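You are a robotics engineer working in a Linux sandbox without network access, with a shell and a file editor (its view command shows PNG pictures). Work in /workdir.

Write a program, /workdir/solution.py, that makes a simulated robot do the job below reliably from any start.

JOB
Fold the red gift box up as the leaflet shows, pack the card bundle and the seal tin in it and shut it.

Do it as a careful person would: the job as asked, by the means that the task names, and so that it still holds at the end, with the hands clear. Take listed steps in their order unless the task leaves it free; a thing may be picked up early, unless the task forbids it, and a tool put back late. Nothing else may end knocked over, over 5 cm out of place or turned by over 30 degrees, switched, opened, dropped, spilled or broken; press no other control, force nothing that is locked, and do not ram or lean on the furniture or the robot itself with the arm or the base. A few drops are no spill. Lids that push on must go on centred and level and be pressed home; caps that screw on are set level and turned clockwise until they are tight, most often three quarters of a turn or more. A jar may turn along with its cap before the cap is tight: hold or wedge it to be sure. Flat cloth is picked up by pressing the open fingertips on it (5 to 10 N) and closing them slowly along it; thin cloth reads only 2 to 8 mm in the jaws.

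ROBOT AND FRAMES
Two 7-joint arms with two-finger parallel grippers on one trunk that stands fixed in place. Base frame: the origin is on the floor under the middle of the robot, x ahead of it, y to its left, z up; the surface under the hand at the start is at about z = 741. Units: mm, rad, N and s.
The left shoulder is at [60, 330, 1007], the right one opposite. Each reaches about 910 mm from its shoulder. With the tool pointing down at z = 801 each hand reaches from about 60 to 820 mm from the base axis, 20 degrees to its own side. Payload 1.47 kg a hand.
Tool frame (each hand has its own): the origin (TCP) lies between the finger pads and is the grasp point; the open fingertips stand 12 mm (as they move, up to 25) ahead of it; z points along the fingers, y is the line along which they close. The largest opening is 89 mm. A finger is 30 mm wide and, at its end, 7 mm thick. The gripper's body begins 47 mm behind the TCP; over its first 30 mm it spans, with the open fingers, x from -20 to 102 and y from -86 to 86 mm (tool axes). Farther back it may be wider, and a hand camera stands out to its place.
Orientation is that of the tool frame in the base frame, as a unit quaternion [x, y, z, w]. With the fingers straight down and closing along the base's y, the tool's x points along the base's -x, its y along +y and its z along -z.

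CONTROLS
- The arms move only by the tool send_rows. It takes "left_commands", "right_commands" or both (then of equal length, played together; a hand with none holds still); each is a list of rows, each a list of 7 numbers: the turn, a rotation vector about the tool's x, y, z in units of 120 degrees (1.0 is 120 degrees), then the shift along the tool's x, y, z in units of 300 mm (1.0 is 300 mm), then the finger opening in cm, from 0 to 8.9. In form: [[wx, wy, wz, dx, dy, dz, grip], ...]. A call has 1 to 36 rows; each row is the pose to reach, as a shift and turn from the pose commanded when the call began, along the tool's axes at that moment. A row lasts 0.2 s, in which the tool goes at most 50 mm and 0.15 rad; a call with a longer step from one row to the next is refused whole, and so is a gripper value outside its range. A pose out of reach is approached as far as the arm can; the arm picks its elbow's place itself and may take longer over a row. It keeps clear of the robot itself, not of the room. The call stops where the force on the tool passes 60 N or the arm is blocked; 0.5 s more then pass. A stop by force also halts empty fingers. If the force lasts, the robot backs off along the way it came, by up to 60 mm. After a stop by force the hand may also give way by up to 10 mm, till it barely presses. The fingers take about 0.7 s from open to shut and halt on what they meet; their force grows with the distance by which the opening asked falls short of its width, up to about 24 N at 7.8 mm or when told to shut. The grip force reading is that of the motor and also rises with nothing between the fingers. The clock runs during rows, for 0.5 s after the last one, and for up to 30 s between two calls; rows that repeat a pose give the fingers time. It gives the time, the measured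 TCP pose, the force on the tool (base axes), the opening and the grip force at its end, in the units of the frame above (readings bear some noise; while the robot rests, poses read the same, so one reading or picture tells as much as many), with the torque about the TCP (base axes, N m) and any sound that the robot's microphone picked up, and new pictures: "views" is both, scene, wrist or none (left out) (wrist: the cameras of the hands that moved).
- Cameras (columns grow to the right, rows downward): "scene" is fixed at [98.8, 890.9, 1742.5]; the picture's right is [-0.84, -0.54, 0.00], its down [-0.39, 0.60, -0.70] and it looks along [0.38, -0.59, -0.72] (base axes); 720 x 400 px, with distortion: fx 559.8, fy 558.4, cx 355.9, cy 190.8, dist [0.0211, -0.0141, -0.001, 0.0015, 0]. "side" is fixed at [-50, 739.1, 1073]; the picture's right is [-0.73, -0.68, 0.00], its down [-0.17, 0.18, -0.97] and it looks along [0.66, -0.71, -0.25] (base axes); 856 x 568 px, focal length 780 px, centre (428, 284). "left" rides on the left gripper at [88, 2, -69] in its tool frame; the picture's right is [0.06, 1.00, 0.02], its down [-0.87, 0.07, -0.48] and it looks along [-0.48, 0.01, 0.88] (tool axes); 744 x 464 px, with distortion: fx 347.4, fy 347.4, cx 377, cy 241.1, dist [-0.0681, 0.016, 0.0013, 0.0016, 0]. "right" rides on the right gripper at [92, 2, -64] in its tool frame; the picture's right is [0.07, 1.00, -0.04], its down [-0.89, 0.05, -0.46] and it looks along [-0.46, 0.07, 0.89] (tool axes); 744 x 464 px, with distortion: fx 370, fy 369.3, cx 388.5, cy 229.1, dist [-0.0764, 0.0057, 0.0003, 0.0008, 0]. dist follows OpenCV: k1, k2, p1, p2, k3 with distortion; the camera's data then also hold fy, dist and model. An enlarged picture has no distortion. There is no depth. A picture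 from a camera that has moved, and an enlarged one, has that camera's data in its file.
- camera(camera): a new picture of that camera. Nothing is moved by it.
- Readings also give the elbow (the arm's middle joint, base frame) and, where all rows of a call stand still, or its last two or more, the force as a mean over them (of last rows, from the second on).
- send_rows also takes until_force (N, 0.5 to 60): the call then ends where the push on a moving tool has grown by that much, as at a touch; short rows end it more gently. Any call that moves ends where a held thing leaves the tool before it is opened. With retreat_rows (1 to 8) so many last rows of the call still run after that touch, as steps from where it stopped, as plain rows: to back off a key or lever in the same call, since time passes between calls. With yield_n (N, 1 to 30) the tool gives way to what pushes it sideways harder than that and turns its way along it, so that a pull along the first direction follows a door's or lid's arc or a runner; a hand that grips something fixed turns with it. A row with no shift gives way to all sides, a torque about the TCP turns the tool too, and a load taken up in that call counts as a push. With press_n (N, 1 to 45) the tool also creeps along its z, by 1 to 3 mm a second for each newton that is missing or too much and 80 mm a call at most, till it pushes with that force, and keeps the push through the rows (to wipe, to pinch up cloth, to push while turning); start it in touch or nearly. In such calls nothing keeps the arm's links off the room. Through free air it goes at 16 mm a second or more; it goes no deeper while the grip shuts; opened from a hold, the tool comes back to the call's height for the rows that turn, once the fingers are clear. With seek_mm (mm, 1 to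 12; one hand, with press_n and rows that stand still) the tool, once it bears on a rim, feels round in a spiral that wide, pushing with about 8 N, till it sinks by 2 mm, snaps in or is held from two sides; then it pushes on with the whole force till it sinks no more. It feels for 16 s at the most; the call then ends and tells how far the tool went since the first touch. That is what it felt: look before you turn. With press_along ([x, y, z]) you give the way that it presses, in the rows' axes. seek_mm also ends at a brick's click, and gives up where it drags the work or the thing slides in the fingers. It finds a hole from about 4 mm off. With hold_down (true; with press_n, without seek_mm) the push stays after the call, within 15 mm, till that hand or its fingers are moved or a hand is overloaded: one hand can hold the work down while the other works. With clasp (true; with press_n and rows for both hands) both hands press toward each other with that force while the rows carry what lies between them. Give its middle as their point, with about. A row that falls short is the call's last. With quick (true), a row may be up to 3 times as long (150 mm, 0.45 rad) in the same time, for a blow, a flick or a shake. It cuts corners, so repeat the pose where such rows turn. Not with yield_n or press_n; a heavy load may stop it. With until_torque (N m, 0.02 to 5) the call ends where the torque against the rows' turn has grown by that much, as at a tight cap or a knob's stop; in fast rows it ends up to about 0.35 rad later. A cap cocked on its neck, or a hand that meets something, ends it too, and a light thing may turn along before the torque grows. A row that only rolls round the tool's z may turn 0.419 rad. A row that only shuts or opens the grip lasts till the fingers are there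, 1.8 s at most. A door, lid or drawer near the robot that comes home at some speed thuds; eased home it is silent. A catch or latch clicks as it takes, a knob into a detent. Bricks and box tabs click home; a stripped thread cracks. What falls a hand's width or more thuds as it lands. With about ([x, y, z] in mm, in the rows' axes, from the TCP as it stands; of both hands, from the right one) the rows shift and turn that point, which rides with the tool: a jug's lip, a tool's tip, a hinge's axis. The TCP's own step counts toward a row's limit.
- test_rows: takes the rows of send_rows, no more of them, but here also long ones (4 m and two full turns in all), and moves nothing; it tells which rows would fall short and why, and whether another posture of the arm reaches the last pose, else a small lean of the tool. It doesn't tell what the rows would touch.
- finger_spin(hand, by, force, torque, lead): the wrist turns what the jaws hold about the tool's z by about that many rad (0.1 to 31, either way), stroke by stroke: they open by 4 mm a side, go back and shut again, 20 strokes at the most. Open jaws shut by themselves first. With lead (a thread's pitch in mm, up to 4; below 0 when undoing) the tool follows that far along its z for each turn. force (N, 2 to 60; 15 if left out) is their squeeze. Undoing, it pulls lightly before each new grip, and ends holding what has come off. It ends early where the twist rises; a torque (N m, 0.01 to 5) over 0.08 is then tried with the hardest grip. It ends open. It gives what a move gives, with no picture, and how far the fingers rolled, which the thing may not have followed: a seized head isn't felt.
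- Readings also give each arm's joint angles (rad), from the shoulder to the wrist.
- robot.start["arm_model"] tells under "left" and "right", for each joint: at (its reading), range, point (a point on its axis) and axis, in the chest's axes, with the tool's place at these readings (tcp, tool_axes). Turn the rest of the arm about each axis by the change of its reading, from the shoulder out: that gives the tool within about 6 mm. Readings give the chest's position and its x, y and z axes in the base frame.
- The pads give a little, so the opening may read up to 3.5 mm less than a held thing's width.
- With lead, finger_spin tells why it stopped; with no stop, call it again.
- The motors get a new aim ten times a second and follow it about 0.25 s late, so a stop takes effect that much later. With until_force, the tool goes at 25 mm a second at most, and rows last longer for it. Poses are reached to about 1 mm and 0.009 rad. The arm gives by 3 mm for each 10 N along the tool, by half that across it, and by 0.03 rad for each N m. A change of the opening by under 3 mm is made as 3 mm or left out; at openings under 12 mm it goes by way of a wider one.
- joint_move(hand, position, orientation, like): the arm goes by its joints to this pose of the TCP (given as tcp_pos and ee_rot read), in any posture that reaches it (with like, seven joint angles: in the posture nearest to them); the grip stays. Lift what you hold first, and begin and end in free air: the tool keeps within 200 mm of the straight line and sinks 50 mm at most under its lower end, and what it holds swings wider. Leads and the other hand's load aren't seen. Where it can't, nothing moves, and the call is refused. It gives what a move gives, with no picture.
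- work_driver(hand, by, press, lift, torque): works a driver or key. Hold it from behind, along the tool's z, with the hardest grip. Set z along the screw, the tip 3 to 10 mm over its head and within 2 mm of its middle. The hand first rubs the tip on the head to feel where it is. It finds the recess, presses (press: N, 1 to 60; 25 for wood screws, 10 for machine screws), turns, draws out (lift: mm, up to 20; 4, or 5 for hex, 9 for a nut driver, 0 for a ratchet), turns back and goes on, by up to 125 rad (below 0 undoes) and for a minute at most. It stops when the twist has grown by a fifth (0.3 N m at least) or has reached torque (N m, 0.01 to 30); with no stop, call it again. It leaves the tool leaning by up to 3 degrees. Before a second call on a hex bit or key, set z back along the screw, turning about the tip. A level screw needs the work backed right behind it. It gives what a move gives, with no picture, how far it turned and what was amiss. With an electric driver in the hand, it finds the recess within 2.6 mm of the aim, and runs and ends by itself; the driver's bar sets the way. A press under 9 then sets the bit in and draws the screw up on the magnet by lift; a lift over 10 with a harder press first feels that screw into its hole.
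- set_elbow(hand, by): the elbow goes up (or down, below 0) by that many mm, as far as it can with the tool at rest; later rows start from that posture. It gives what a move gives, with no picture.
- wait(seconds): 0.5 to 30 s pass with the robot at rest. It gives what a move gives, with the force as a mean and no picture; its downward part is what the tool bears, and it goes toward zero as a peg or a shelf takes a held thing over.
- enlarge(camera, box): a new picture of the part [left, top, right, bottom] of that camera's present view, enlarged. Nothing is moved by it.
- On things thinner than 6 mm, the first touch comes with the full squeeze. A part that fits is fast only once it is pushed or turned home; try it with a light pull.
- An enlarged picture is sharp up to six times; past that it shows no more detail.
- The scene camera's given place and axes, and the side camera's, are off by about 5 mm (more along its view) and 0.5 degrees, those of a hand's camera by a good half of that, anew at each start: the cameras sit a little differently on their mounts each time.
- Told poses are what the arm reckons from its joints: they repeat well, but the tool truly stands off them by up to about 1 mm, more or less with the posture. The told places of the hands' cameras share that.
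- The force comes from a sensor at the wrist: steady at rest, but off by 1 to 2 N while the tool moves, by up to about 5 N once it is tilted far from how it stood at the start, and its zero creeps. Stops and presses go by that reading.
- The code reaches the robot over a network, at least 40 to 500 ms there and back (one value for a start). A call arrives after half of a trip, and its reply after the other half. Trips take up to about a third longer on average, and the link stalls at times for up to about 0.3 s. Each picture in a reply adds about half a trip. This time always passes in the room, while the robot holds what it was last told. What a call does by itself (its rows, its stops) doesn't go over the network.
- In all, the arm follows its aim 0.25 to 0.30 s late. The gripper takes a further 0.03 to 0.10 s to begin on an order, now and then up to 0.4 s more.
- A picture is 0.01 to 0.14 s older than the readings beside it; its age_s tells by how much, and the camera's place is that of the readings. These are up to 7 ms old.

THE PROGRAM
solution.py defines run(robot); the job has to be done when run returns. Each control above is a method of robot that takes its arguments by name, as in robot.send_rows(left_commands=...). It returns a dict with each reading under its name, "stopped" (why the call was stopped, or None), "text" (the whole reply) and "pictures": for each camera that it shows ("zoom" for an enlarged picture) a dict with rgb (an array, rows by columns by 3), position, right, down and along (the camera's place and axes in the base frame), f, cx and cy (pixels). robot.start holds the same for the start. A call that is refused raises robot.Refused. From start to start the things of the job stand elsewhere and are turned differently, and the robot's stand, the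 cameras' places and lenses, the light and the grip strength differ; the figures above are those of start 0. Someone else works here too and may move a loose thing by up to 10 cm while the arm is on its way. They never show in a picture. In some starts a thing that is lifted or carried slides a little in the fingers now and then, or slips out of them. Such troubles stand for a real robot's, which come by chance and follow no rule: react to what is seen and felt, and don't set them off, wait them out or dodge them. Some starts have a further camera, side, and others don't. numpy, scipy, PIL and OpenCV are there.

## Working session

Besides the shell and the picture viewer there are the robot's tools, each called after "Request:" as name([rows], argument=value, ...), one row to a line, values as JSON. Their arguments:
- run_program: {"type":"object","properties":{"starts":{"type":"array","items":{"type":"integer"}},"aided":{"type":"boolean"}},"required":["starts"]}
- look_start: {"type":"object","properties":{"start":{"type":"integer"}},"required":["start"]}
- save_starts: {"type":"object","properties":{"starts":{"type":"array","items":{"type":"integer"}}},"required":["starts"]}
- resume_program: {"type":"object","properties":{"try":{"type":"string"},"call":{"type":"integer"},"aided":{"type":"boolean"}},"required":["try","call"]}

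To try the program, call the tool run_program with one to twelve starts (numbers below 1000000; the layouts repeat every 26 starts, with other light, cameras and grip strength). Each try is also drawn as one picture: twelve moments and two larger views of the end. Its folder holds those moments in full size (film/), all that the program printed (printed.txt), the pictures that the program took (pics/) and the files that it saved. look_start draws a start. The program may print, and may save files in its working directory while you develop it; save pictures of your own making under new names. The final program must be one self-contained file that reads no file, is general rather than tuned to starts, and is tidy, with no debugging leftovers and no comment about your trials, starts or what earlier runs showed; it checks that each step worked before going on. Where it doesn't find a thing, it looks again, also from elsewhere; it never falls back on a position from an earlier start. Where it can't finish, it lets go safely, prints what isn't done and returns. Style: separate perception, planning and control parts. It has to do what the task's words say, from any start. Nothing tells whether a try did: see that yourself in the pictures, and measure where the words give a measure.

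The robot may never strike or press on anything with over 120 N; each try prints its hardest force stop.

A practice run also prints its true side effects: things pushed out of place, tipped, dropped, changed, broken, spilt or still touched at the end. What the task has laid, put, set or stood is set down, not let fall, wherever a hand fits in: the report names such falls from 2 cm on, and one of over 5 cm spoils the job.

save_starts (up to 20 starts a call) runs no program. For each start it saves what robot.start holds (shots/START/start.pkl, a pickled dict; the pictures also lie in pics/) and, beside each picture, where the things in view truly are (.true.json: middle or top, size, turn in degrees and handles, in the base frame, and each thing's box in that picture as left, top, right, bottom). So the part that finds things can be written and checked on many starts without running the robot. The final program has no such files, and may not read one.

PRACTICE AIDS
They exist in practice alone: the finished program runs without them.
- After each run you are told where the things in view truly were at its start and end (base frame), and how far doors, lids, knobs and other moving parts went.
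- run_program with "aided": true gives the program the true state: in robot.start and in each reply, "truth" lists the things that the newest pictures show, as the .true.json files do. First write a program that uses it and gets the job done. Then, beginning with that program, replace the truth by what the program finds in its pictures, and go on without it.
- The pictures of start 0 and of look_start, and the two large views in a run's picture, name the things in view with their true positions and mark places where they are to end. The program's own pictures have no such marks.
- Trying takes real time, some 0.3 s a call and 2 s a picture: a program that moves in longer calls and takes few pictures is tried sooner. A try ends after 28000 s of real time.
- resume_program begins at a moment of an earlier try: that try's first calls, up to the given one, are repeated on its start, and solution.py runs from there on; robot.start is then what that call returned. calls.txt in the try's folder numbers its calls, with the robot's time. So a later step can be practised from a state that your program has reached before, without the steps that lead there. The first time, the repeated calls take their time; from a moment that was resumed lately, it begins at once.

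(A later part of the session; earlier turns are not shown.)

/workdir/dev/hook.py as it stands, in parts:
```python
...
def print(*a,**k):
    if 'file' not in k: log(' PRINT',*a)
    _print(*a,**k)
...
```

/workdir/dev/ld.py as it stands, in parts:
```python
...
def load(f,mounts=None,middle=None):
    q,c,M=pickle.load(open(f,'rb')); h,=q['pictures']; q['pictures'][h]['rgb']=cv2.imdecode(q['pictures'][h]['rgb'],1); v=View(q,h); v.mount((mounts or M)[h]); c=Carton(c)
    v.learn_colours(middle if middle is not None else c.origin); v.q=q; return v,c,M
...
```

```bash
cd /workdir && cat src/c_plan.py src/d_control.py
```

```text
# ---------------------------------------------------------------------------- planning

Pose = namedtuple('Pose', 'position axes opening')
Flap = namedtuple('Flap', 'crease way length yaw by_side', defaults=(0, False))
SHOULDER = np.array([60.0, 330.0])
EASY_REACH = 695


def upright(hand, tip, heading, opening):
    """Fingers down. The camera is toward the robot at heading 0, inward at 90, outward at 270."""
    return Pose(np.asarray(tip, float) + Z * tip_length(opening),
                turn(Z, SIGN[hand] * heading) @ DOWN, opening)


def shifted(pose, shift):
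    return pose._replace(position=pose.position + shift)


def clearance(pose, points):
    """The least distance between the hand and the points."""
    local = ((points - pose.position) @ pose.axes)[:, None]
    blocks = hand_blocks(pose.opening)
    return np.linalg.norm(local - np.clip(local, blocks[:, 0], blocks[:, 1]), axis=2).min()


def footprint(item):
    """Points round the item's top, in the base frame."""
    outline = item_pattern(item.name)[0] * item.width
    return item.top + outline @ turn(Z, item.yaw)[:, :2].T


def lane_half_width(carton):
    """The flat blank, with room for the fingers at its sides."""
    return carton.W / 2 + carton.H + 46


def free_lane(carton, items):
    """The y near the robot's middle at which the blank's lane is as clear of the items as can be."""
    half, low, high = lane_half_width(carton), -45, 45
    for item in items:
        ys = footprint(item)[:, 1]
        if carton.from_base(item.top)[1] > 0:
            high = min(high, ys.min() - half)
        else:
            low = max(low, ys.max() + half)
    return np.clip(np.clip(0, low, high) if low < high else (low + high) / 2, -45, 45)


def way_out_of_lane(carton, lane, item, margin):
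    """The shift in y that takes an item out of the lane by a margin; zero if it lies that far out."""
    ys = footprint(item)[:, 1] - lane
    side = np.sign(ys.mean())
    return side * max(0, lane_half_width(carton) + margin - (side * ys).min())


def choose_grasp(hand, item, obstacles):
    """The heading and opening that keep the hand clearest, with its camera best away from the robot."""
    if item.name == 'seal tin':
        headings = np.arange(90, 271, 15)
    else:
        headings = [h for h in SIGN[hand] * item.yaw % 180 + np.array([0, 180]) if h < 285]

    def merit(grasp):
        room = clearance(upright(hand, item.top - Z * 11, *grasp), obstacles)
        return min(room, 20) - abs(grasp[0] - 200) / 100 + grasp[1] / 20

    return max(product(headings, item.width + np.array([10, 18, 28])), key=merit)


class Planner:
    """Paths of one hand in the carton's frame, with y and turns mirrored for the right hand.

    Unturned, the fingers point down and close along x, with the camera on the hand's own side.
    """

    def __init__(self, carton, hand):
        self.carton, self.sign = carton, SIGN[hand]
        self.w, self.d, self.h = carton.W / 2, carton.D / 2, carton.H

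    def way(self, vector):
        return self.carton.axes @ (np.asarray(vector, float) * (1, self.sign, 1))

    def at(self, point, opening=0, spot=(0, 0), lean=0, pitch=0, yaw=0):
        """The pose that puts a spot of the fingertips' plane on a point."""
        k = self.sign
        frame = self.carton.axes @ turn(Z, k * yaw) @ turn(Y, pitch) @ turn(X, -k * lean)
        to_tcp = frame @ (-spot[0], -k * spot[1], tip_length(opening))
        return Pose(self.carton.origin + self.way(point) + to_tcp, frame @ turn(Z, -90 * k) @ DOWN, opening)

    def lookout(self, x):
        pose = self.at((x, 74, 225))
        return shifted(pose, X * (np.clip(pose.position[0], 340, 660) - pose.position[0]))

    def aside(self, yaw=0):
        """Out of the other hand's way, and far enough from the shoulder to turn with the elbow in."""
        pose = self.at((0, 190, 235), yaw=yaw)
        return shifted(pose, X * (500 - pose.position[0]))

    def hold(self, x, y=None, pitch=0):
        """On a flat panel, leaning outward to leave room for the other hand."""
        return self.at((x, y or self.w - 27, CARD), spot=(0, PAD_HALF_WIDTH), lean=15, pitch=pitch)

    def by_inner_wall(self, out, z):
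        """The shut fingers' narrow side faces the side edge of the flat inner wall."""
        return self.at((-self.d - .73 * self.w - 15, self.w - 4.3 + out, z), spot=(0, -PAD_HALF_WIDTH))

    def side(self):
        return Flap((0, self.w), Y, self.h)

    def whole_front(self):
        """It is taken by its side edge, as its three creases would bow under a push on its end."""
        return Flap((-self.d, self.w - 4.5), -X, 2 * self.h - 12, by_side=True)

    def wing(self):
        crease = self.d + self.h + .62 * self.carton.lid_length, self.w - 4.5
        return Flap(crease, Y, self.carton.flap)

    def tuck(self):
        crease = self.d + self.h + self.carton.lid_length, 38
        return Flap(crease, X, self.carton.flap, yaw=-90)

    def edge_normal(self, flap, angle):
        c, s = cos_sin(angle)
        return self.way(Y if flap.by_side else flap.way * c + Z * s)

    def beside(self, flap, out, height):
        """The shut fingers' narrow side faces the flap's edge, so far out from the crease."""
        point = np.array([*flap.crease, height]) + flap.way * out
        return self.at(point, spot=(PAD_THICKNESS * flap.by_side, -PAD_HALF_WIDTH), yaw=flap.yaw)

    def on_edge(self, flap, angle):
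        c, s = cos_sin(angle)
        return self.beside(flap, flap.length * c + 1.5 * s, 1.5 + flap.length * s - 1.5 * c)

    def fold(self, flap, angle):
        """From under a flap that stands a little open to the given angle, and the way back."""
        lap = 10
        radius = flap.length - lap

        def under(a):
            c, s = cos_sin(a)
            return self.beside(flap, flap.length * c + 1.5 * s - 5, max(1.8, 1.5 + flap.length * s - lap))

        def over(a, r):
            c, s = cos_sin(a)
            return self.beside(flap, r * c - s, 1.5 + r * s - .5 * c)

        there = [self.beside(flap, flap.length + 7, z) for z in (12, 5, 1.8)]
        there += [under(a) for a in np.linspace(8, 85, 12)]
        there += [over(a, radius) for a in np.linspace(95, angle, int(angle - 95) // 12 + 2)]
        back = [over(a, radius) for a in np.linspace(angle, .4 * angle, 7)]
        return there, back + [over(.4 * angle, flap.length + 25)]

    def ear(self, end, angle):
        """Round the outside of the front (-1) or back (1) ear, and the way back."""
        def behind(a, z):
            c, s = cos_sin(a)
            stand_off = 1.5 + max(PAD_HALF_WIDTH * abs(c) + PAD_THICKNESS * abs(s), 8 * abs(c) + 13.2 * abs(s))
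            return self.at((end * (self.d - 3.3 + 35 * c + stand_off * s), self.w - 35 * s + stand_off * c, z), lean=3)

        there = [behind(-35, 75), behind(-35, 20)] + [behind(a, 10) for a in np.linspace(-15, angle, 14)]
        return there, [behind(a, 10) for a in np.linspace(angle, 50, 8)] + [behind(50, 75)]

    def astride(self, z, outer, inner):
        """The pads' faces stand so far behind the front crease; the hand leans off the other one."""
        return self.at((-self.d + (outer + inner) / 2, self.w - 20, z), max(0, inner - outer),
                       spot=(0, PAD_HALF_WIDTH), lean=11)

    def roll(self):
        """Two paths for the backs of the shut fingers: till the inner wall lies over the ears, and on down."""
        def backs(x, z):
            return self.astride(z, x - PAD_THICKNESS, x - PAD_THICKNESS)

        def rising(a):
            c, s = cos_sin(a)
            return backs(-(2 * self.h + 6) * c - 9.5, (2 * self.h + 6) * s - np.interp(a, (40, 85), (16, 12)))

        def rolling(a):
            c, s = cos_sin(a)
            radius, off = self.h - np.interp(a, (95, 180), (12, 3)), 1.5 + max(0, 7.4 * s + 8 * c)
            return backs(-radius * c - off * s, self.h + 6 + radius * s - off * c)

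        return ([rising(a) for a in np.linspace(18, 85, 14)] + [rolling(a) for a in np.linspace(95, 180, 12)],
                [self.dip(a, shut=True) for a in range(0, 26, 5)])

    def stand_front_up(self):
        """Replaces the roll once the wall is curled: one finger holds it upright, the other pins the bottom."""
        path = [self.astride(*place) for place in ((18, -48, 38), (18, -25, 50), (18, -3, 62), (8, -3, 62),
                                                   (CARD, -3, 62), (CARD - 4, -3, 62))]
        return path, path[-1:]

    def dip(self, angle, shut=False):
        """A fingertip takes the inner wall below the level; if open, the other one backs the front wall."""
        (c, s), radius = cos_sin(angle), self.h - 19
        x, z = RIM + radius * c + 1.5 * s, self.h + 1.5 - radius * s - 2 * c
        if shut:
            return self.astride(z - 3, x + PAD_THICKNESS - 2, x + PAD_THICKNESS - 2)
        return self.astride(z, np.interp(angle, (15, 35), (-9, -1.5)), x)

    def straddle(self, z):
        """Opens at a height, and takes the front wall and the slanting inner wall near the floor."""
        return ([self.astride(z, -10, 44)] * 3 + [self.astride(5.5, *faces) for faces in (
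            (-10, 44), (-10, 44), (-5, 39), (-2, 34), (-2, 29), (-2, 29))])

    def squeeze(self):
        return ([self.astride(z, -1.5, inner) for z, inner in ((5.5, 25), (6, 21), (7, 17), (8, 13))]
                + [self.astride(z, RIM / 2, RIM / 2) for z in (8, 8, 8, 8, 5)])

    def unstraddle(self, inner, height=6):
        return [self.astride(z, -18, inner) for z in (height, height, height, self.h + 25)]

    def on_rim(self):
        """As near the middle as the other hand, astride of the wall, allows."""
        return self.at((-self.d + RIM / 2 + 1, max(32, 113 - self.w), self.h + CARD),
                       spot=(0, PAD_HALF_WIDTH), lean=11)

    def pinch(self, z, opening):
        return self.at((-self.d + RIM / 2, 0, z), opening)

    def tilt_tray(self, z, angle):
        """The pinched front wall goes up round the bottom's back edge."""
        (c, s), x = cos_sin(angle), RIM / 2 - 2 * self.d
        return self.at((self.d + x * c + z * s, 0, z * c - x * s + 1), pitch=angle)

    def scoop(self, edge, angle, out=0):
        """The slanted shut fingers carry the lid's edge at y = edge round the back crease."""
        c, s = cos_sin(angle)
        radius = self.h + .64 * self.carton.lid_length
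        return self.at((self.d + radius * c + 1.5 * s + 12, edge - 12 + out, max(19, radius * s - 27)),
                       pitch=-43, yaw=-90)

    def on_open_lid(self, angle):
        c, s = cos_sin(angle)
        radius = self.h + .7 * self.carton.lid_length
        return self.at((self.d + radius * c - 1.5 * s, self.w - 30, 1.5 + radius * s + 1.5 * c),
                       spot=(PAD_THICKNESS, PAD_HALF_WIDTH), lean=15)

    def before_front(self, x, z, lean=35):
        """Both fingertips point at the front wall from the robot's side; x counts from its crease."""
        return self.at((x - self.d, 0, z), 76, (0, -PAD_HALF_WIDTH), lean=lean, yaw=-270)

    def on_front_edge(self, lap):
        """The slanted ends of both fingertips lie on the rim's outer edge, and reach so far over it."""
        c, s = cos_sin(35)
        return self.before_front(lap * c, self.h + CARD + lap * s)

    @property
    def lid_span(self):
        return min(80, self.carton.lid_length - 45)

    def lid_angle(self, gap):
        """The lid's angle at which the hanging tuck flap ends so far above the rim."""
        return np.degrees(np.arccos((self.carton.flap + gap) / self.carton.lid_length))

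    def raise_lid(self, angle):
        """Three paths: to behind the lid, up till it leans forward, and on to the angle, where the fingers spread."""
        length, bend = self.carton.lid_length, self.carton['lid']
        radius = self.lid_span + 2 * PAD_THICKNESS + 5

        def front(x, z, opening=0, pitch=0, lean=0):
            return self.at((x, 0, z), opening, (-opening / 2 - PAD_THICKNESS, 0), lean, pitch)

        def behind_end(wall):
            (c, s), (lc, ls) = cos_sin(wall), cos_sin(wall + bend)
            lap = np.interp(wall + bend, (55, 89), (13, length - radius))
            return self.d + self.h * c + length * lc + 8, 1.5 + self.h * s + length * ls - lap

        def on_lid(a, opening=0, pitch=0):
            c, s = cos_sin(a)
            return front(self.d - radius * s + 1.5 * c - 1.5 + max(0, 7.4 * c - 8 * s),
                         1.5 + self.h + radius * c + 1.5 * s, opening, pitch)

        walls = np.linspace(min(self.carton['back wall'], 89 - bend), 89 - bend, 10)
        end_x, end_z = behind_end(walls[0])
        approach = [front(end_x + 25, end_z + rise, lean=lean) for rise, lean in ((55, 18), (0, 10))]
        up = [front(*behind_end(a)) for a in walls] + [on_lid(a) for a in np.linspace(8, 46, 8)]
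        over = [on_lid(a) for a in np.linspace(46, angle, 4)]
        over += [on_lid(angle, self.lid_span * u, (90 - angle) * u) for u in np.linspace(0, 1, 11)]
        return approach, up, over

    def across_lid(self, angle):
        """One fingertip at the lid's crease keeps the back wall up; the other bears on the lid."""
        c, s = cos_sin(angle)
        return self.at((self.d - 5 * s - 1.5, 0, 1.5 + self.h + 5 * c + 1.5 * s), self.lid_span,
                       (self.lid_span / 2 + PAD_THICKNESS, 0), pitch=91 - angle)

    def on_tuck(self, lid, tuck):
        (c, s), (tc, ts) = cos_sin(lid), cos_sin(lid + tuck)
        length, radius = self.carton.lid_length, self.carton.flap - 16
        return self.before_front(2 * self.d - length * s - radius * ts + 1.5 * tc,
                                 1.5 + self.h + length * c + radius * tc + 1.5 * ts, lean=30)


# ---------------------------------------------------------------------------- control

ROWS_PER_CALL = 36
TURN_PER_ROW = 8.0
JOINT_GIVE = 1e-6 * np.array([.82, .82, 1.23, 1.23, 1.23, 1.54, 1.54])
TOOL_GIVE = np.array([.16, .16, .28])
WRIST_GIVE = 16e-6
USUAL_POSTURE = [.9, 0, -.4, 2.05, 0, 1.2]


def heading_of(hand, axes):
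    """The tool's turn about the vertical, on the branch that the wrist can reach."""
    turned = axes @ DOWN
    angle = np.degrees(np.arctan2(turned[1, 0] - turned[0, 1], turned[0, 0] + turned[1, 1]))
    return SIGN[hand] * ((SIGN[hand] * angle + 40) % 360 - 40)


class Leg:
    """The way of one hand from one pose to the next."""

    def __init__(self, hand, start, end):
        self.start, self.end = start, end
        self.spin = heading_of(hand, end.axes) - heading_of(hand, start.axes)
        rest = (turn(Z, self.spin) @ start.axes).T @ end.axes
        self.tilt = np.degrees(Rotation.from_matrix(rest).as_rotvec())

    def rows_needed(self, step):
        return max(np.linalg.norm(self.end.position - self.start.position) / step,
                   (abs(self.spin) + np.linalg.norm(self.tilt)) / TURN_PER_ROW, 1)

    def pose(self, share):
        return Pose(self.start.position * (1 - share) + self.end.position * share,
                    turn(Z, self.spin * share) @ self.start.axes @ turn(self.tilt, share), self.end.opening)


class Arms:
    """Moves the hands along absolute poses, and keeps the newest readings."""

    def __init__(self, robot):
        self.robot, self.reply = robot, robot.start
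        self.aim = {hand: self.measured(hand) for hand in HANDS}
        self.clicks = 0
        self.zero = {hand: np.zeros(3) for hand in HANDS}

    def measured(self, hand):
        return Pose(np.array(self.reply[f'{hand}_tcp_pos'], float),
                    Rotation.from_quat(self.reply[f'{hand}_ee_rot']).as_matrix(),
                    float(np.clip(self.reply[f'{hand}_width'], 0, 89)))

    def force(self, hand):
        reading = self.reply.get(f'{hand}_mean force', self.reply[f'{hand}_contact_force'])
        return np.array(reading, float) - self.zero[hand]

    def at_rest(self, hand):
        """The aim at which the hand stays where it is and presses on nothing."""
        return self.measured(hand)._replace(opening=self.aim[hand].opening)

    def is_holding(self, hand):
        return self.measured(hand).opening > self.aim[hand].opening + 3.5

    def wait(self, seconds):
        self.reply = self.robot.wait(seconds=seconds)

    def move(self, paths, step=40, **options):
        """Plays the hands' lists of poses together. Tells whether a touch (until_force) ended it."""
        rows = self._rows({hand: [*path, path[-1]] for hand, path in paths.items()}, step)
        for _ in range(30):
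            if not any(rows.values()):
                return False
            self._send({hand: poses[:ROWS_PER_CALL] for hand, poses in rows.items()}, options)
            reason, short = self.reply['stopped'], re.search(r'out of reach\D*(\d+)', self.reply['text'])
            if reason:
                meant, self.aim = self.aim, {hand: self.at_rest(hand) for hand in HANDS}
                if 'as much as was asked' in reason:
                    return True
                if 'left the tool' not in reason:
                    raise Failure(f'a move was {reason}')
                # Open fingers that come off the card end the call like a lost grip, and unload both hands.
                done = next((int(word) for word in reason.split() if word.isdigit()), 1) - 1
                rows = self._rows({hand: rows[hand][min(done, len(rows[hand]) - 1):] if hand in rows
                                   else [meant[hand]] for hand in HANDS}, max(step, 20))
            elif short:
                # A row that falls short ends the call; the later rows may well be within reach.
                self.aim.update({hand: self.at_rest(hand) for hand in rows})
                rows = self._rows({hand: poses[max(int(short[1]), 2):] for hand, poses in rows.items()}, 45)
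            else:
                self.aim.update({hand: poses[:ROWS_PER_CALL][-1] for hand, poses in rows.items()})
                rows = {hand: poses[ROWS_PER_CALL:] for hand, poses in rows.items()}
        raise Failure('a move kept being stopped')

    def travel(self, paths, step=45, **options):
        """A move that ends in free air, where aims and force zeros are set right."""
        self.move(paths, step, **options)
        for hand in paths:
            aim, now = self.aim[hand], self.at_rest(hand)
            if np.linalg.norm(now.position - aim.position) > .8:
                aim = aim._replace(position=now.position)
            if np.abs(now.axes - aim.axes).max() > .008:
                aim = aim._replace(axes=now.axes)
            self.aim[hand] = aim
            self.zero[hand] += self.force(hand)

    def is_flipped(self, hand):
        """Near the trunk the shoulder may flip into a posture that cannot reach far."""
        swivel, tilt = self.reply[f'{hand}_joint angles'][:2]
        return abs(swivel) > 1.5 and tilt < 0

    def is_wound(self, hand):
        """The wrist is so far round that it could not turn the hand through all its headings."""
        return self.reply[f'{hand}_joint angles'][6] > 0 and abs(heading_of(hand, self.aim[hand].axes)) < 60

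    def take_usual_posture(self, hand, pose):
        wrist = np.radians(SIGN[hand] * heading_of(hand, pose.axes)) - 2.6
        try:
            self.reply = self.robot.joint_move(
                hand=hand, position=pose.position.tolist(), like=[*USUAL_POSTURE, float(wrist)],
                orientation=Rotation.from_matrix(pose.axes).as_quat().tolist())
        except self.robot.Refused as refusal:
            print(f'The {hand} arm keeps its posture: {refusal}')
        self.aim[hand] = self.at_rest(hand)

    def _rows(self, paths, step):
        rows = {hand: [self.aim[hand]] for hand in paths}
        for i in range(max(map(len, paths.values()))):
            legs = {hand: Leg(hand, rows[hand][-1], path[min(i, len(path) - 1)]) for hand, path in paths.items()}
            count = int(np.ceil(max(leg.rows_needed(step) for leg in legs.values())))
            for hand, leg in legs.items():
                rows[hand] += [leg.pose((n + 1) / count) for n in range(count)]
        return {hand: poses[1:] for hand, poses in rows.items()}

    def _send(self, rows, options):
        commands = {}
        for hand, poses in rows.items():
            start = self.aim[hand]
            commands[f'{hand}_commands'] = [np.concatenate([
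                Rotation.from_matrix(start.axes.T @ pose.axes).as_rotvec() / np.radians(120),
                (pose.position - start.position) @ start.axes / 300,
                [np.clip(pose.opening, 0, 89) / 10]]).tolist() for pose in poses]
        try:
            self.reply = self.robot.send_rows(**commands, **options)
        except self.robot.Refused as refusal:
            raise Failure(f'a move was refused: {refusal}')
        self.clicks += str(self.reply.get('heard')).count('click')

    def _jacobian(self, hand):
        model = self.robot.start['arm_model'][hand]
        axes, shift, joints = np.eye(3), np.zeros(3), []
        for axis, point, at, now in zip(model['axis'], model['point'], model['at'],
                                        self.reply[f'{hand}_joint angles']):
            joints.append((axes @ axis, axes @ point + shift))
            turned = axes @ turn(axis, np.degrees(now - at))
            axes, shift = turned, shift + (axes - turned) @ point
        tcp = axes @ model['tcp'] + shift
        return np.array([[*np.cross(axis, tcp - point), *axis] for axis, point in joints]).T

    def pushing(self, hand, pose, push):
        """The aim at which the springy arm stands in the pose while its fingertips exert a push."""
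        moment = np.cross(pose.axes[:, 2] * tip_length(pose.opening), push)
        jacobian = self._jacobian(hand)
        give = jacobian * JOINT_GIVE @ jacobian.T @ np.concatenate([push, moment])
        return Pose(pose.position + give[:3] + pose.axes @ (TOOL_GIVE * (push @ pose.axes)),
                    Rotation.from_rotvec(give[3:] + WRIST_GIVE * moment).as_matrix() @ pose.axes, pose.opening)

    def feel(self, hand, pose, span=4):
        """How far above the pose the fingertips come to bear, or None if not within the span."""
        for height in np.arange(span - 8, -span - 5, -4):
            self.move({hand: [shifted(pose, Z * height)]}, step=4)
            if self.force(hand)[2] > 2:
                return self.measured(hand).position[2] - pose.position[2]
        return None
```

```bash
cd /workdir && cat src/a_common.py && cat dev/build.py dev/k.sh && diff -r src src_081; ls runs | tail -15
```

```text
"""Folds a roll-end gift box from its flat blank, packs a card bundle and a tin, and shuts it.

Parts: geometry, the carton's model, perception, planning, control, and the job's steps.
Lengths are in mm, forces in N and angles in degrees. The carton's frame has its origin on the
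table under the middle of the bottom panel, x toward the lid, y to the left and z up.
"""
import re
from collections import namedtuple
from contextlib import suppress
from functools import partial
from itertools import product

import cv2
import numpy as np
from scipy.optimize import least_squares
from scipy.spatial.transform import Rotation

# ---------------------------------------------------------------------------- geometry

X, Y, Z = np.eye(3)
HANDS = ('left', 'right')
SIGN = {'left': 1, 'right': -1}
OTHER = {'left': 'right', 'right': 'left'}
DOWN = np.diag([-1.0, 1.0, -1.0])
PAD_HALF_WIDTH = 15.3
PAD_THICKNESS = 5.8
ROUGH_TABLE_HEIGHT = 741.0


class Failure(Exception):
    """A step did not have its effect."""


def turn(axis, degrees):
    return cv2.Rodrigues(np.asarray(axis, float) * np.radians(degrees))[0]


def cos_sin(degrees):
    return np.cos(np.radians(degrees)), np.sin(np.radians(degrees))


def wrap(degrees, period=360):
    return (degrees + period / 2) % period - period / 2


def tip_length(opening):
    """How far the fingertips stand ahead of the TCP; the jaws swing on 55 mm links."""
    return np.sqrt(55 ** 2 - (opening / 2 - 9.04) ** 2) - 29.74


def hand_blocks(opening):
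    """Blocks that hold the hand, as (low, high) corners in the tool frame; its camera is last."""
    half, blocks = opening / 2, []
    for k in (1, -1):
        blocks += [((-18, k * (half - 3), 2), (18, k * (half + 15), -50)),
                   ((-20, k * (half - 6), -46), (20, k * (half + 48), -80))]
    blocks += [((-42, -55, -70), (42, 55, -330)), ((-60, -26, -80), (108, 26, -148))]
    return np.sort(blocks, 1) + Z * tip_length(opening)


# ---------------------------------------------------------------------------- the carton

CARD = 3.0
RIM = 6.9


class Carton(dict):
    """Pose, sizes and crease angles (under the panels' names) of the carton."""

    __getattr__ = dict.__getitem__

    @classmethod
    def blank(cls, x, y, z, yaw):
        carton = cls(x=x, y=y, z=z, yaw=yaw, W=165.0, D=130.0, H=47.0)
        carton.update({name: 0.0 for name in carton.pattern()})
        return carton

    def but(self, changes):
        return Carton(self, **changes)

    def moved(self, shift):
        return self.but(dict(zip('xyz', self.origin + shift)))

    @property
    def origin(self):
        return np.array([self.x, self.y, self.z])

    @property
    def axes(self):
        return turn(Z, self.yaw)

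    @property
    def lid_length(self):
        return self.D - 3 * CARD

    @property
    def flap(self):
        """Height of the lid's wings and of its tuck flap."""
        return self.H - 8.3

    def to_base(self, points):
        return self.origin + np.asarray(points, float) @ self.axes.T

    def from_base(self, points):
        return (np.asarray(points, float) - self.origin) @ self.axes

    def pattern(self):
        """For each panel: its parent, a point on its crease, its way out and its flat outline."""
        w, d, h = self.W / 2, self.D / 2, self.H
        rim, hem = -d - h - RIM, -d - 2 * h - RIM + 2.3
        lid, tuck = d + h, d + h + self.lid_length
        post = d - CARD

        def both(*half):
            return [*half, *[(x, -y) for x, y in half[::-1]]]

        panels = {
            'bottom': (None, (0, 0), X, both((-d, w), (d, w))),
            'front wall': ('bottom', (-d, 0), -X, both((-d - h, w + 1.5), (-d, w + 1.5))),
            'wall top': ('front wall', (-d - h, 0), -X, both((rim, w - 2.6), (-d - h, w - 2.6))),
            'inner wall': ('wall top', (rim, 0), -X, both(
                (hem, .35 * w), (hem - CARD, .36 * w), (hem - CARD, .75 * w), (hem, .76 * w),
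                (hem, w - 5.4), (rim, w - 2.6))),
            'back wall': ('bottom', (d, 0), X, both((d, w), (lid, w))),
            'lid': ('back wall', (lid, 0), X, both((lid, w - 4.5), (tuck, w - 4.5))),
            'lid flap': ('lid', (tuck, 0), X, both((tuck, w - 9.2), (tuck + self.flap, w - 20.5))),
        }
        for hand, k in SIGN.items():
            side, top, out = f'{hand} side', w + h, w - 4.5
            outlines = {
                side: ('bottom', (0, w), Y * k, [(-post, w), (-post, top), (post, top), (post, w)]),
                f'{hand} lid wing': ('lid', (0, out), Y * k, [
                    (lid + 5, out), (lid + 11, out + .33 * self.flap),
                    (lid + 21, out + .6 * self.flap), (lid + .27 * self.D, out + .82 * self.flap),
                    (lid + .39 * self.D, out + self.flap), (tuck - 24, out + self.flap),
                    (tuck - 7, out)])}
            for end, e, length in (('front', -1, .364 * self.W), ('back', 1, h + 6.5)):
                outlines[f'{hand} {end} ear'] = (side, (e * post, 0), X * e, [
                    (e * post, w + 3), (e * post, top - 2), (e * (post + .65 * length), top - 2),
                    (e * (post + length), top - 12), (e * (post + length), w + 3)])
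            for name, (parent, (x, y), way, outline) in outlines.items():
                panels[name] = (parent, (x, k * y), way, [(x, k * y) for x, y in outline])
        return panels

    def panels(self):
        """For each panel: its corners at mid-thickness and its normal, in the base frame."""
        frames, result = {None: (self.axes, self.origin + Z * CARD / 2)}, {}
        for name, (parent, crease, way, outline) in self.pattern().items():
            axes, shift = frames[parent]
            folded = axes @ turn((way[1], -way[0], 0), self[name]) if self[name] else axes
            frames[name] = folded, shift + (axes - folded)[:, :2] @ crease
            result[name] = np.array(outline) @ folded[:, :2].T + frames[name][1], folded[:, 2]
        return result

    def edge_points(self):
        """Points along all edges and creases, in the base frame."""
        return np.vstack([np.linspace(corners, np.roll(corners, 1, 0), 16).reshape(-1, 3)
                          for corners, _ in self.panels().values()])


import sys,glob,argparse
p=argparse.ArgumentParser(); p.add_argument('--run'); p.add_argument('--first',type=int,default=0); p.add_argument('--last',type=int,default=99); p.add_argument('--watch',default=''); p.add_argument('--state',type=int); p.add_argument('--extra'); p.add_argument('--split',default=''); p.add_argument('--strict',type=int,default=1); p.add_argument('--final',action='store_true'); a=p.parse_args()
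s=''.join(open(f).read() for f in sorted(glob.glob('/workdir/src/*.py')))
if not a.final:
    st=None
    if a.run:
        d=glob.glob(f'/workdir/runs/{a.run}*')[0]; st=eval(open(f'{d}/state{a.state or a.first}.txt').read()); print('resume',d.split('/')[-1],st['call'])
    s+=f"\nSTATE={st!r}\nCALL0={st['call'] if st else 0}\nFIRST={a.first}\nLAST={a.last}\nSTRICT={a.strict}\nSPLIT={ {w.split(':')[0]:int(w.split(':')[1]) for w in a.split.split(',') if w}!r}\nWATCH={[w for w in a.watch.split(',') if w]!r}\n"+open('/workdir/dev/hook.py').read()
if a.extra: s+=open(a.extra).read()
compile(s,'s','exec'); open('/workdir/solution.py','w').write(s)
#!/bin/bash
# k.sh RUN: only the unusual events
for d in /workdir/runs/$1*; do echo "### $(basename $d) $(grep dims $d/log.txt | cut -c8-32) minshare $(grep -o 'share [0-9.]*' $d/log.txt | cut -c7- | sort | head -1) prises $(grep -c '> .*prise+14' $d/log.txt) rim $(grep -c 'lock_front+14' $d/log.txt)"; grep -E '^==|^  ! |PRINT|RETRY|EXC|END|^ bring' $d/log.txt | grep -v 'as much as was asked\|heard: click' | sed 's/hand out of reach, approached as far as the arm can//' | awk '/^==/{s=$2;next}/^ bring/{printf "[%s%s] ",s,$0;next}{print s": "substr($0,1,130)}'; done
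078_start16
079_start16
080_start19
080_start24
081_start260
081_start261
081_start262
081_start263
081_start265
081_start266
081_start268
081_start269
081_start276
081_start284
082_start263
```

```bash
cd /workdir && cat dev/hook.py && ls runs/082_start263 | head -50 && sed -n '/^== 16/,$p' runs/082_start263/log.txt | cut -c1-220 | head -120
```

```text
# ======================= dev hooks
import pickle, sys, traceback, time as _time
np.set_printoptions(precision=1,suppress=True,linewidth=200)
LOG=open('log.txt','w'); DATA=[]
def log(*a): print(*a,file=LOG,flush=True)
def ab(n): return ''.join(w[0] for w in n.split())
def truth(r): return {t['name'].replace('red gift box ',''):t for t in r.get('truth',[])}
class Spy:
    def __init__(s,robot):
        s.r=robot; s.start=dict(robot.start); s.Refused=robot.Refused; s.n=CALL0; s.T={}; s.old={}; s.k=0
        if STATE: s.start['arm_model']=STATE['arm_model']
    def __getattr__(s,name):
        def f(**kw):
            s.n+=1; r=getattr(s.r,name)(**kw); J=s.job
            if name!='camera' and name!='enlarge': s.T={}
            s.T.update(truth(r))
            if name=='camera' and kw['camera'] in HANDS:
                h=kw['camera']; q={**J.arms.reply,**r}; p=dict(r['pictures'][h]); p['rgb']=cv2.imencode('.webp',p['rgb'],[cv2.IMWRITE_WEBP_QUALITY,101])[1]; q['pictures']={h:p}
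                pickle.dump((q,dict(J.carton or {}),dict(J.mounts)),open(f'c{s.n:03d}.pkl','wb'))
            return r
        return f
def tline(J,full=False):
    s=J.robot; T=s.T; c=J.carton; out=[]
    if 'red gift box' in T:
        b=T['red gift box']; out.append(f"box{np.array([c.x,c.y,c.yaw])} err{np.array([c.x-b['centre'][0],c.y-b['centre'][1],wrap(c.yaw-b['yaw']-90)])}"+(f" tilt{b['tilt']}" if b['tilt'] else ''))
    else: out.append(f"box{np.array([c.x,c.y,c.yaw])}")
    for n in c.pattern():
        if n in T and 'now' in T[n]:
            v=round(T[n]['now'])
            if abs(v-s.old.get(n,0))>2 or (full and abs(c[n]-v)>8 and abs(c[n]-s.old.get('e'+n,-99))>4): out.append(f"{ab(n)}={v}"+(f"({c[n]:.0f})" if full else '')); s.old[n]=v; s.old['e'+n]=c[n]
        elif full and not T and abs(c[n]-s.old.get(n,0))>4: out.append(f"{ab(n)}({c[n]:.0f})"); s.old[n]=c[n]
    return ' '.join(out)
def snap(J,tag):
    s=J.robot
    if 'cam' not in vars(s):
        try: s.camname='side'; s.cam=s.camera(camera='side')['pictures']['side']
        except Exception: s.camname='scene'; s.cam=s.camera(camera='scene')['pictures']['scene']
    cam=s.cam; d=J.carton.to_base((40,0,45))-cam['position']; z=d@cam['along']; u=cam['cx']+cam['f']*(d@cam['right'])/z; v=cam['cy']+cam['f']*(d@cam['down'])/z
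    H,W=cam['rgb'].shape[:2]; k=W/H; w=min(cam['f']*140/z,H/2-2); u=np.clip(u,k*w+1,W-k*w-1); v=np.clip(v,w+1,H-w-1)
    r=s.enlarge(camera=s.camname,box=[int(u-k*w),int(v-w),int(u+k*w),int(v+w)])
    cv2.imwrite(f'v{s.n:03d}_{tag}.jpg',r['pictures']['zoom']['rgb'][:,:,::-1]); log('  #',s.n,tline(J))
_move=Arms.move
def move(self,paths,step=40,**o):
    f=sys._getframe(1); free=f.f_code.co_name=='travel'
    while f.f_code.co_name in('travel','look_from','crease'): f=f.f_back
    tag=f'{f.f_code.co_name}+{f.f_lineno-f.f_code.co_firstlineno}'
    if tag in SPLIT and max(map(len,paths.values()))>SPLIT[tag]:
        k=SPLIT[tag]
        for i in range(0,max(map(len,paths.values())),k):
            _move(self,{h:p[i:i+k] or p[-1:] for h,p in paths.items()},step,**o); J=self.robot.job
            log('  >',self.robot.n,tag,i,*[f"{h[0]}{J.carton.from_base(self.measured(h).position+self.measured(h).axes[:,2]*tip_length(self.measured(h).opening))} F{self.force(h)} w{self.reply[h+'_width']:.0f}" for h in paths]); snap(J,tag)
        return False
    try: return _move(self,paths,step,**o)
    finally:
        J=self.robot.job; r=self.reply; c=J.carton
        DATA.append((tag,{h:tuple(p) for h,p in self.aim.items()},{k:v for k,v in r.items() if k not in('pictures','truth')}))
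        def tip(h):
            m=self.measured(h); p=m.position+m.axes[:,2]*tip_length(m.opening); return c.from_base(p) if c else p
        big=any(np.linalg.norm(self.force(h))>2.5 for h in paths)
        log('  .' if free and not big else '  >',self.robot.n,tag,*[f"{h[0]}{tip(h)} F{self.force(h)} w{r[h+'_width']:.0f}" for h in paths])
        if not free and any(tag.startswith(w) for w in WATCH): snap(J,tag)
Arms.move=move
_send=Arms._send
def send(self,rows,o):
    _send(self,rows,o)
    for l in self.reply['text'].split('\n'):
        if not l.startswith(('left_','right_','clock','chest','left joints','right joints','stops so far','hardest press')): log('  ~' if 'left the tool' in l else '  !',self.robot.n,l[:150].replace('; the commanded pose is now the measured one',''))
Arms._send=send
_survey=Job.survey
def survey(self,*a,**k):
    _survey(self,*a,**k); log(' S',self.robot.n,f'share {SHARE[-1]:.2f}',tline(self,True))
Job.survey=survey
SHARE=[]; _fe=fit_edges
def fit_edges(*a,**k):
    r=_fe(*a,**k); SHARE.append(r[1]); return r
_fi=find_item
def find_item(name,view,*a,**k):
    r=_fi(name,view,*a,**k); t=SPY.T.get(name)
    log('  i',name,r and (r.top,round(r.yaw),round(r.width,1).item(),round(float(r.score),2)),t and (t['centre'],t['yaw'],t['size'][1])); return r
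_bring=Job.bring_to
def bring_to(self,x):
    log(' bring',round(x),round(self.lane)); _bring(self,x)
Job.bring_to=bring_to
_print=print
def print(*a,**k):
    if 'file' not in k: log(' PRINT',*a)
    _print(*a,**k)
def run(robot):
    global SPY
    SPY=s=Spy(robot); J=s.job=Job(s); t0=_time.time(); ok=False; name='find'
    try:
        if STATE:
            J.carton=Carton(STATE['carton']); J.mounts={h:np.array(v) for h,v in STATE['mounts'].items()}
            J.items={k:Item(v[0],np.array(v[1]),*v[2:]) for k,v in STATE['items'].items() if v}
            J.lane=J.carton.y
            for k,v in STATE['rest'].items(): setattr(J,k,v)
        else:
            J.find_work(); log('  dims',np.array([J.carton[k] for k in 'WDHz']),s.T.get('red gift box',{}).get('size'),s.T.get('red gift box',{}).get('foot_top_z'))
        for i,step in enumerate(J.steps(),1):
            if i<FIRST: continue
            if i>LAST: break
            name=step.name
            log(f'== {i} {name} call {s.n} t {J.arms.reply["clock"]} real {_time.time()-t0:.0f}')
            open(f'state{i}.txt','w').write(repr(dict(call=s.n,carton={k:float(v) for k,v in J.carton.items()},mounts={h:v.tolist() for h,v in J.mounts.items()},items={k:v and [v[0],v[1].tolist(),*map(float,v[2:])] for k,v in J.items.items()},rest={k:float(v) for k,v in vars(J).items() if isinstance(v,(float,np.integer))},arm_model=s.start['arm_model'])))
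            count=[0]
            def act():
                count[0]+=1
                if count[0]>1:
                    log(' RETRY',name); snap(J,'retry')
                    if STRICT and count[0]>STRICT: raise RuntimeError('retry')
                try: step.action()
                except Failure as e:
                    snap(J,'failure')
                    if 'moved' in str(e): count[0]-=1
                    elif STRICT and count[0]>=STRICT: raise RuntimeError(str(e))
                    raise
            J.carry_out(step._replace(action=act))
        ok=True
    except Exception as e:
        log(' EXC',repr(e) if isinstance(e,(RuntimeError,Failure)) else traceback.format_exc())
    if J.carton: snap(J,'end')
    log('END',ok,name,'t',J.arms.reply['clock'],f'real {_time.time()-t0:.0f}'); _print('END',ok,name); pickle.dump(DATA,open('data.pkl','wb'))
c003.pkl
c004.pkl
c006.pkl
c007.pkl
c009.pkl
c010.pkl
c012.pkl
c013.pkl
c017.pkl
c019.pkl
c020.pkl
c022.pkl
c029.pkl
c030.pkl
c032.pkl
c045.pkl
c046.pkl
c048.pkl
c061.pkl
c062.pkl
c064.pkl
c071.pkl
c072.pkl
c074.pkl
c081.pkl
c082.pkl
c084.pkl
c094.pkl
c095.pkl
c097.pkl
c115.pkl
c116.pkl
c118.pkl
c125.pkl
c126.pkl
c128.pkl
c135.pkl
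c136.pkl
c138.pkl
c150.pkl
c151.pkl
c156.pkl
c164.pkl
c165.pkl
c167.pkl
c172.pkl
c173.pkl
c175.pkl
c188.pkl
c189.pkl
== 16 packing the card bundle call 237 t 537.5 real 737
  . 238 locate+4 r[  57.8 -190.3  234.7] F[-0.   0.1  0.2] w0
  . 239 seek+8 l[211.4 284.1 251.3] F[-0.1  0.3  0.1] w89
  i card bundle (array([645.2, 280.5, 749.3]), 129, 51.0, 0.95) ([646.0, 281.0, 741.0], 129.0, 51.0)
  . 241 pick+5 l[196.8 282.5 106.6] F[-0.4 -0.1  0. ] w89
  i card bundle (array([645.2, 280. , 749.3]), 129, 51.5, 1.0) ([646.0, 281.0, 741.0], 129.0, 51.0)
  . 243 pick+10 l[196.7 281.4  35.9] F[0.2 0.  0. ] w79
  > 244 pick+11 l[197.  281.7  10.2] F[-0.2  0.   0. ] w79
  > 245 pick+13 l[197.1 281.7   3.7] F[-0.1  0.   0.1] w51
  . 246 pack+9 l[ 4.2 30.8 66.1] F[-0.2  0.   0. ] w51
  ! 248 stopped in row 14 (left hand): the force on the tool changed by as much as was asked; the commanded pose now lies on the row's line, as far along as t
  > 248 set_down+4 l[ 4.5 32.1  6.5] F[0.1 0.1 0.4] w51
  > 249 set_down+12 l[ 4.4 32.1 67.7] F[0.2 0.  0.1] w58
  . 250 seek+8 l[ 29.2  32.  255.7] F[-0.1  0.1 -0.1] w89
  i card bundle (array([448.5,  34.1, 752.2]), -1, 51.0, 1.22) ([449.0, 34.0, 744.0], 179.0, 51.0)
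  . 252 survey+4 l[-30.2  74.  224.9] F[ 0.2 -0.1  0.2] w0 r[-30.1 -74.2 224.4] F[ 0.  -0.2  0. ] w0
 S 254 share 0.92 box[445.1   2.3  -0.8] err[0.1 0.3 0.2]
== 17 packing the seal tin call 254 t 573.0 real 776
  . 255 locate+4 l[ 52.4 190.6 234.8] F[0.1 0.  0. ] w0
  . 256 seek+8 r[ 179.  -236.3  251.5] F[-0.1  0.2  0. ] w89
  i seal tin (array([ 593.7, -236. ,  749.3]), 2, 51.0, 1.14) ([593.0, -235.0, 742.0], -80.0, 53.0)
  . 258 pick+5 r[ 151.6 -235.9  106.6] F[ 0.  -0.3  0. ] w89
  i seal tin (array([ 593.2, -236.5,  749.3]), 0, 51.5, 1.17) ([593.0, -235.0, 742.0], -80.0, 53.0)
  . 260 pick+10 r[ 151.5 -236.6   35.2] F[ 0.   0.1 -0.1] w79
  > 261 pick+11 r[ 151.8 -236.5   10.4] F[0.1 0.2 0.2] w79
  > 262 pick+13 r[ 151.8 -236.5    4.3] F[0.2 0.1 0.4] w53
  . 263 pack+9 r[  4.4 -34.4  66.2] F[ 0.4  0.  -0.3] w53
  ! 265 stopped in row 14 (right hand): the force on the tool changed by as much as was asked; the commanded pose now lies on the row's line, as far along as 
  > 265 set_down+4 r[  4.4 -33.8   7. ] F[-0.2 -0.1  0.8] w53
  > 266 set_down+12 r[  4.3 -34.3  67.9] F[-0.1  0.1  0.2] w60
  . 267 seek+8 r[ 28.7 -33.8 254.8] F[-0.3  0.1  0.2] w89
  i seal tin (array([450.6, -33.7, 752.3]), 6, 54.0, 1.07) ([448.0, -31.0, 745.0], -156.0, 53.0)
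  . 269 survey+4 l[-30.   74.  224.6] F[ 0.1  0.  -0.2] w0 r[-30.1 -73.9 225.1] F[0.1 0.  0.1] w0
 S 271 share 0.97 box[444.7   2.2  -0.7] err[-0.3  0.2  0.3]
== 18 shutting the lid call 271 t 609.4 real 811
  . 273 shut+8 r[-113.6    0.2   31.1] F[ 0.1  0.1 -0.2] w76 l[120.1 120.4 224.9] F[-0.3  0.   0.1] w0
  . 275 bring_lid_over+10 r[-69.7   0.1  62.7] F[-0.3 -0.3  0.2] w76 l[226.6  -0.1 109.6] F[0.2 0.1 0.2] w0
  > 276 bring_lid_over+11 r[-71.9  -0.2  48.9] F[-1.4  0.8  8.6] w77
  # 278 box[444.7   2.2  -0.7] err[-0.3  0.2  0.3] tilt2 l=5
  > 279 push+1 l[  4.    0.4 118.1] F[1.6 0.2 0.6] w0
  # 280 box[444.7   2.2  -0.7] err[-0.3  0.2  0.3] tilt6 bw=90 l=42
  ~ 281 stopped in row 4 (right hand): the held thing left the tool
  > 282 bring_lid_over+13 r[-91.1   0.6  36.9] F[-17.5  -5.2  17.7] w79
  # 283 box[444.7   2.2  -0.7] err[7.7 0.2 0.3] tilt28 l=30 lf=66
  ! 284 stopped in row 5 (left hand): the force on the tool changed by as much as was asked; the commanded pose now lies on the row's line, as far along as th
  > 284 push+1 l[ -2.3  -0.  110.9] F[0.1 0.4 1.2] w0
  # 285 box[444.7   2.2  -0.7] err[12.7 -1.8  0.3] tilt28 l=34 lf=54 lbe=93 rbe=94
  ~ 286 stopped in row 3 (right hand): the held thing left the tool
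  ! 287 heard: thud
  . 288 shut+15 r[  57.6 -189.8  234.9] F[0.5 0.  0.2] w0 l[119.8 120.3 225.1] F[ 0.   0.  -0.1] w0
  # 289 box[444.7   2.2  -0.7] err[ 12.7 -19.8 127.3]
 PRINT Shutting the lid: the lid is caught
  . 290 survey+4 l[149.9  74.1 224.6] F[-0.2  0.1 -0.1] w0 r[150.  -75.5 223.6] F[-0.3  0.2 -0.3] w0
  . 293 survey+4 l[-40.6  74.4 225.1] F[ 0.3  0.3 -0.2] w0 r[-40.  -73.3 226.1] F[0.1 0.  0.1] w0
  . 296 survey+4 l[189.9  73.9 225.1] F[0.1 0.  0. ] w0 r[190.3 -74.7 224. ] F[-0.4  0.  -0.2] w0
  . 299 survey+4 l[ 60.   74.  225.1] F[-0.3 -0.2  0.4] w0 r[ 59.9 -73.  225.8] F[0.3 0.3 0.1] w0
 EXC Failure('the box is not to be seen as expected')
  # 302 box[444.7   2.2  -0.7] err[ 12.7 -19.8 127.3]
END False shutting the lid t 680.3 real 911
```

```bash
cd /workdir && python - <<'E'
import glob,re,os
rows={}
for f in sorted(glob.glob('runs/*/state1[78].txt')):
    st=eval(open(f).read()); d=os.path.dirname(f); n=int(d.split('start')[1])
    c=st['carton']; r=st['rest']
    if 'table_front' not in r: continue
    log=open(d+'/log.txt').read()
    m=re.findall(r'bring_lid_over\+10 .*l(\[.*?\])',log)
    sh=log.split('shutting the lid')[1] if 'shutting the lid' in log else ''
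    rows[n]=(n%26,d[5:],round(r['table_front']),round(c['x']),round(c['D']),round(c['H']),'over',round(r['table_front']-(c['x']-c['D']/2)),'bw',round(c['back wall']),round(c['lid']),m[:1],'reach' if 'out of reach' in sh else '', re.findall(r'tilt\d+',sh)[:3])
for r in sorted(rows.values()): print(*r)
E
ls shots | head -40; cat shots/3/*.true.json 2>/dev/null | head -c 1500; ls shots/3 shots/3/pics
```

```text
0
1
10
11
12
2
26
27
28
29
3
30
31
32
33
34
35
36
37
38
4
5
54
55
59
6
61
62
63
64
7
8
9
shots/3:
pics
start.pkl

shots/3/pics:
000_left.json
000_left.png
000_left.true.json
000_right.json
000_right.png
000_right.true.json
000_scene.json
000_scene.png
000_scene.true.json
000_side.json
000_side.png
000_side.true.jsonTraceback (most recent call last):
  File "<stdin>", line 7, in <module>
FileNotFoundError: [Errno 2] No such file or directory: 'runs/060_start137/log.txt'
```

```bash
cd /workdir && python - <<'E'
import glob,re,os
rows={}
for f in sorted(glob.glob('runs/*/state1[78].txt')):
    st=eval(open(f).read()); d=os.path.dirname(f); n=int(d.split('start')[1])
    c=st['carton']; r=st['rest']
    if 'table_front' not in r: continue
    log=open(d+'/log.txt').read() if os.path.exists(d+'/log.txt') else ''
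    m=re.findall(r'bring_lid_over\+10 .*l(\[.*?\])',log)
    sh=log.split('shutting the lid')[1] if 'shutting the lid' in log else ''
    rows[n]=(n%26,d[5:],round(r['table_front']),round(c['x']),round(c['D']),round(c['H']),'over',round(r['table_front']-(c['x']-c['D']/2)),'bw',round(c['back wall']),round(c['lid']),m[:1],'reach' if 'out of reach' in sh else '', re.findall(r'tilt\d+',sh)[:3])
for r in sorted(rows.values()): print(*r)
E
python - <<'E'
import glob,json
for n in list(range(0,13))+list(range(26,39))+[54,55,59,61,62,63,64]:
    t=json.load(open(f'/workdir/shots/{n}/pics/000_scene.true.json'))
    t=t if isinstance(t,list) else t.get('things',t)
    b=[x for x in t if x['name']=='red gift box']
    print(n,n%26,b and (b[0]['centre'],b[0]['yaw']))
E
```

```text
0 050_start0 270 434 139 48 over -94 bw 43 7 []  []
1 046_start1 317 436 117 45 over -61 bw 45 2 []  []
2 050_start2 325 437 126 44 over -49 bw 46 4 []  []
2 056_start80 325 437 126 44 over -49 bw 46 4 []  []
2 058_start106 325 437 126 44 over -49 bw 44 7 []  []
3 050_start3 393 459 131 50 over -1 bw 43 4 [] reach []
3 082_start263 394 445 131 50 over 14 bw 41 4 ['[226.6  -0.1 109.6]']  ['tilt2', 'tilt6', 'tilt28']
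4 047_start4 286 435 133 48 over -83 bw 42 -12 []  []
4 056_start82 286 437 133 48 over -85 bw 45 4 []  []
4 058_start108 286 436 133 48 over -84 bw 44 6 []  []
4 073_start160 285 437 133 48 over -85 bw 42 -12 ['[247.8   0.1  81.4]']  []
5 047_start5 291 435 128 51 over -80 bw 44 3 []  []
6 047_start32 282 436 132 44 over -87 bw 40 -10 [] reach []
7 047_start7 330 437 131 50 over -42 bw 44 4 []  []
7 056_start85 330 436 130 50 over -41 bw 42 -13 []  []
7 069_start137 329 436 131 50 over -41 bw 43 6 ['[221.1   1.3 114.7]']  ['tilt1']
7 073_start163 330 436 130 50 over -40 bw 43 6 ['[220.1  -0.6 113.4]']  []
8 050_start8 321 435 125 45 over -51 bw 49 0 []  []
8 058_start112 322 437 125 45 over -53 bw 46 4 []  []
9 047_start9 277 435 125 49 over -96 bw 43 4 []  []
10 054_start36 329 434 130 48 over -41 bw 43 6 []  []
11 050_start11 261 437 132 44 over -110 bw 47 4 []  []
12 045_start12 326 435 125 44 over -47 bw 45 4 []  []
12 073_start168 325 434 125 44 over -48 bw 44 6 ['[207.8  -0.7 108.7]']  []
13 054_start13 218 436 136 51 over -150 bw 39 -11 [] reach []
13 056_start91 219 436 136 51 over -149 bw 40 -11 []  []
14 054_start14 370 460 128 51 over -26 bw 45 1 []  []
15 054_start15 395 461 136 46 over 2 bw 40 -9 [] reach []
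15 056_start41 394 445 136 46 over 17 bw 43 7 []  []
15 058_start119 394 445 136 46 over 17 bw 44 7 []  []
15 073_start145 393 445 135 46 over 16 bw 40 -11 ['[250.9   0.   80.7]']  []
16 078_start16 372 445 134 50 over -6 bw 41 -12 ['[251.3   0.4  83. ]']  []
0 0 ([456.0, 4.0, 743.0], -108.0)
1 1 ([486.0, -21.0, 738.0], -74.0)
2 2 ([489.0, -80.0, 733.0], -44.0)
3 3 ([579.0, 41.0, 735.0], -118.0)
4 4 ([460.0, -79.0, 738.0], -94.0)
5 5 ([469.0, -49.0, 739.0], -85.0)
6 6 ([453.0, 1.0, 749.0], -100.0)
7 7 ([516.0, -67.0, 747.0], -110.0)
8 8 ([483.0, 6.0, 734.0], -88.0)
9 9 ([446.0, 96.0, 746.0], -92.0)
10 10 ([508.0, -7.0, 733.0], -108.0)
11 11 ([431.0, -42.0, 735.0], -79.0)
12 12 ([495.0, -60.0, 740.0], -73.0)
26 0 ([456.0, 4.0, 743.0], -108.0)
27 1 ([486.0, -21.0, 738.0], -74.0)
28 2 ([489.0, -80.0, 733.0], -44.0)
29 3 ([579.0, 41.0, 735.0], -118.0)
30 4 ([460.0, -79.0, 738.0], -94.0)
31 5 ([469.0, -49.0, 739.0], -85.0)
32 6 ([453.0, 1.0, 749.0], -100.0)
33 7 ([516.0, -67.0, 747.0], -110.0)
34 8 ([483.0, 6.0, 734.0], -88.0)
35 9 ([446.0, 96.0, 746.0], -92.0)
36 10 ([508.0, -7.0, 733.0], -108.0)
37 11 ([431.0, -42.0, 735.0], -79.0)
38 12 ([495.0, -60.0, 740.0], -73.0)
54 2 ([489.0, -80.0, 733.0], -44.0)
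55 3 ([579.0, 41.0, 735.0], -118.0)
59 7 ([516.0, -67.0, 747.0], -110.0)
61 9 ([446.0, 96.0, 746.0], -92.0)
62 10 ([508.0, -7.0, 733.0], -108.0)
63 11 ([431.0, -42.0, 735.0], -79.0)
64 12 ([495.0, -60.0, 740.0], -73.0)
```

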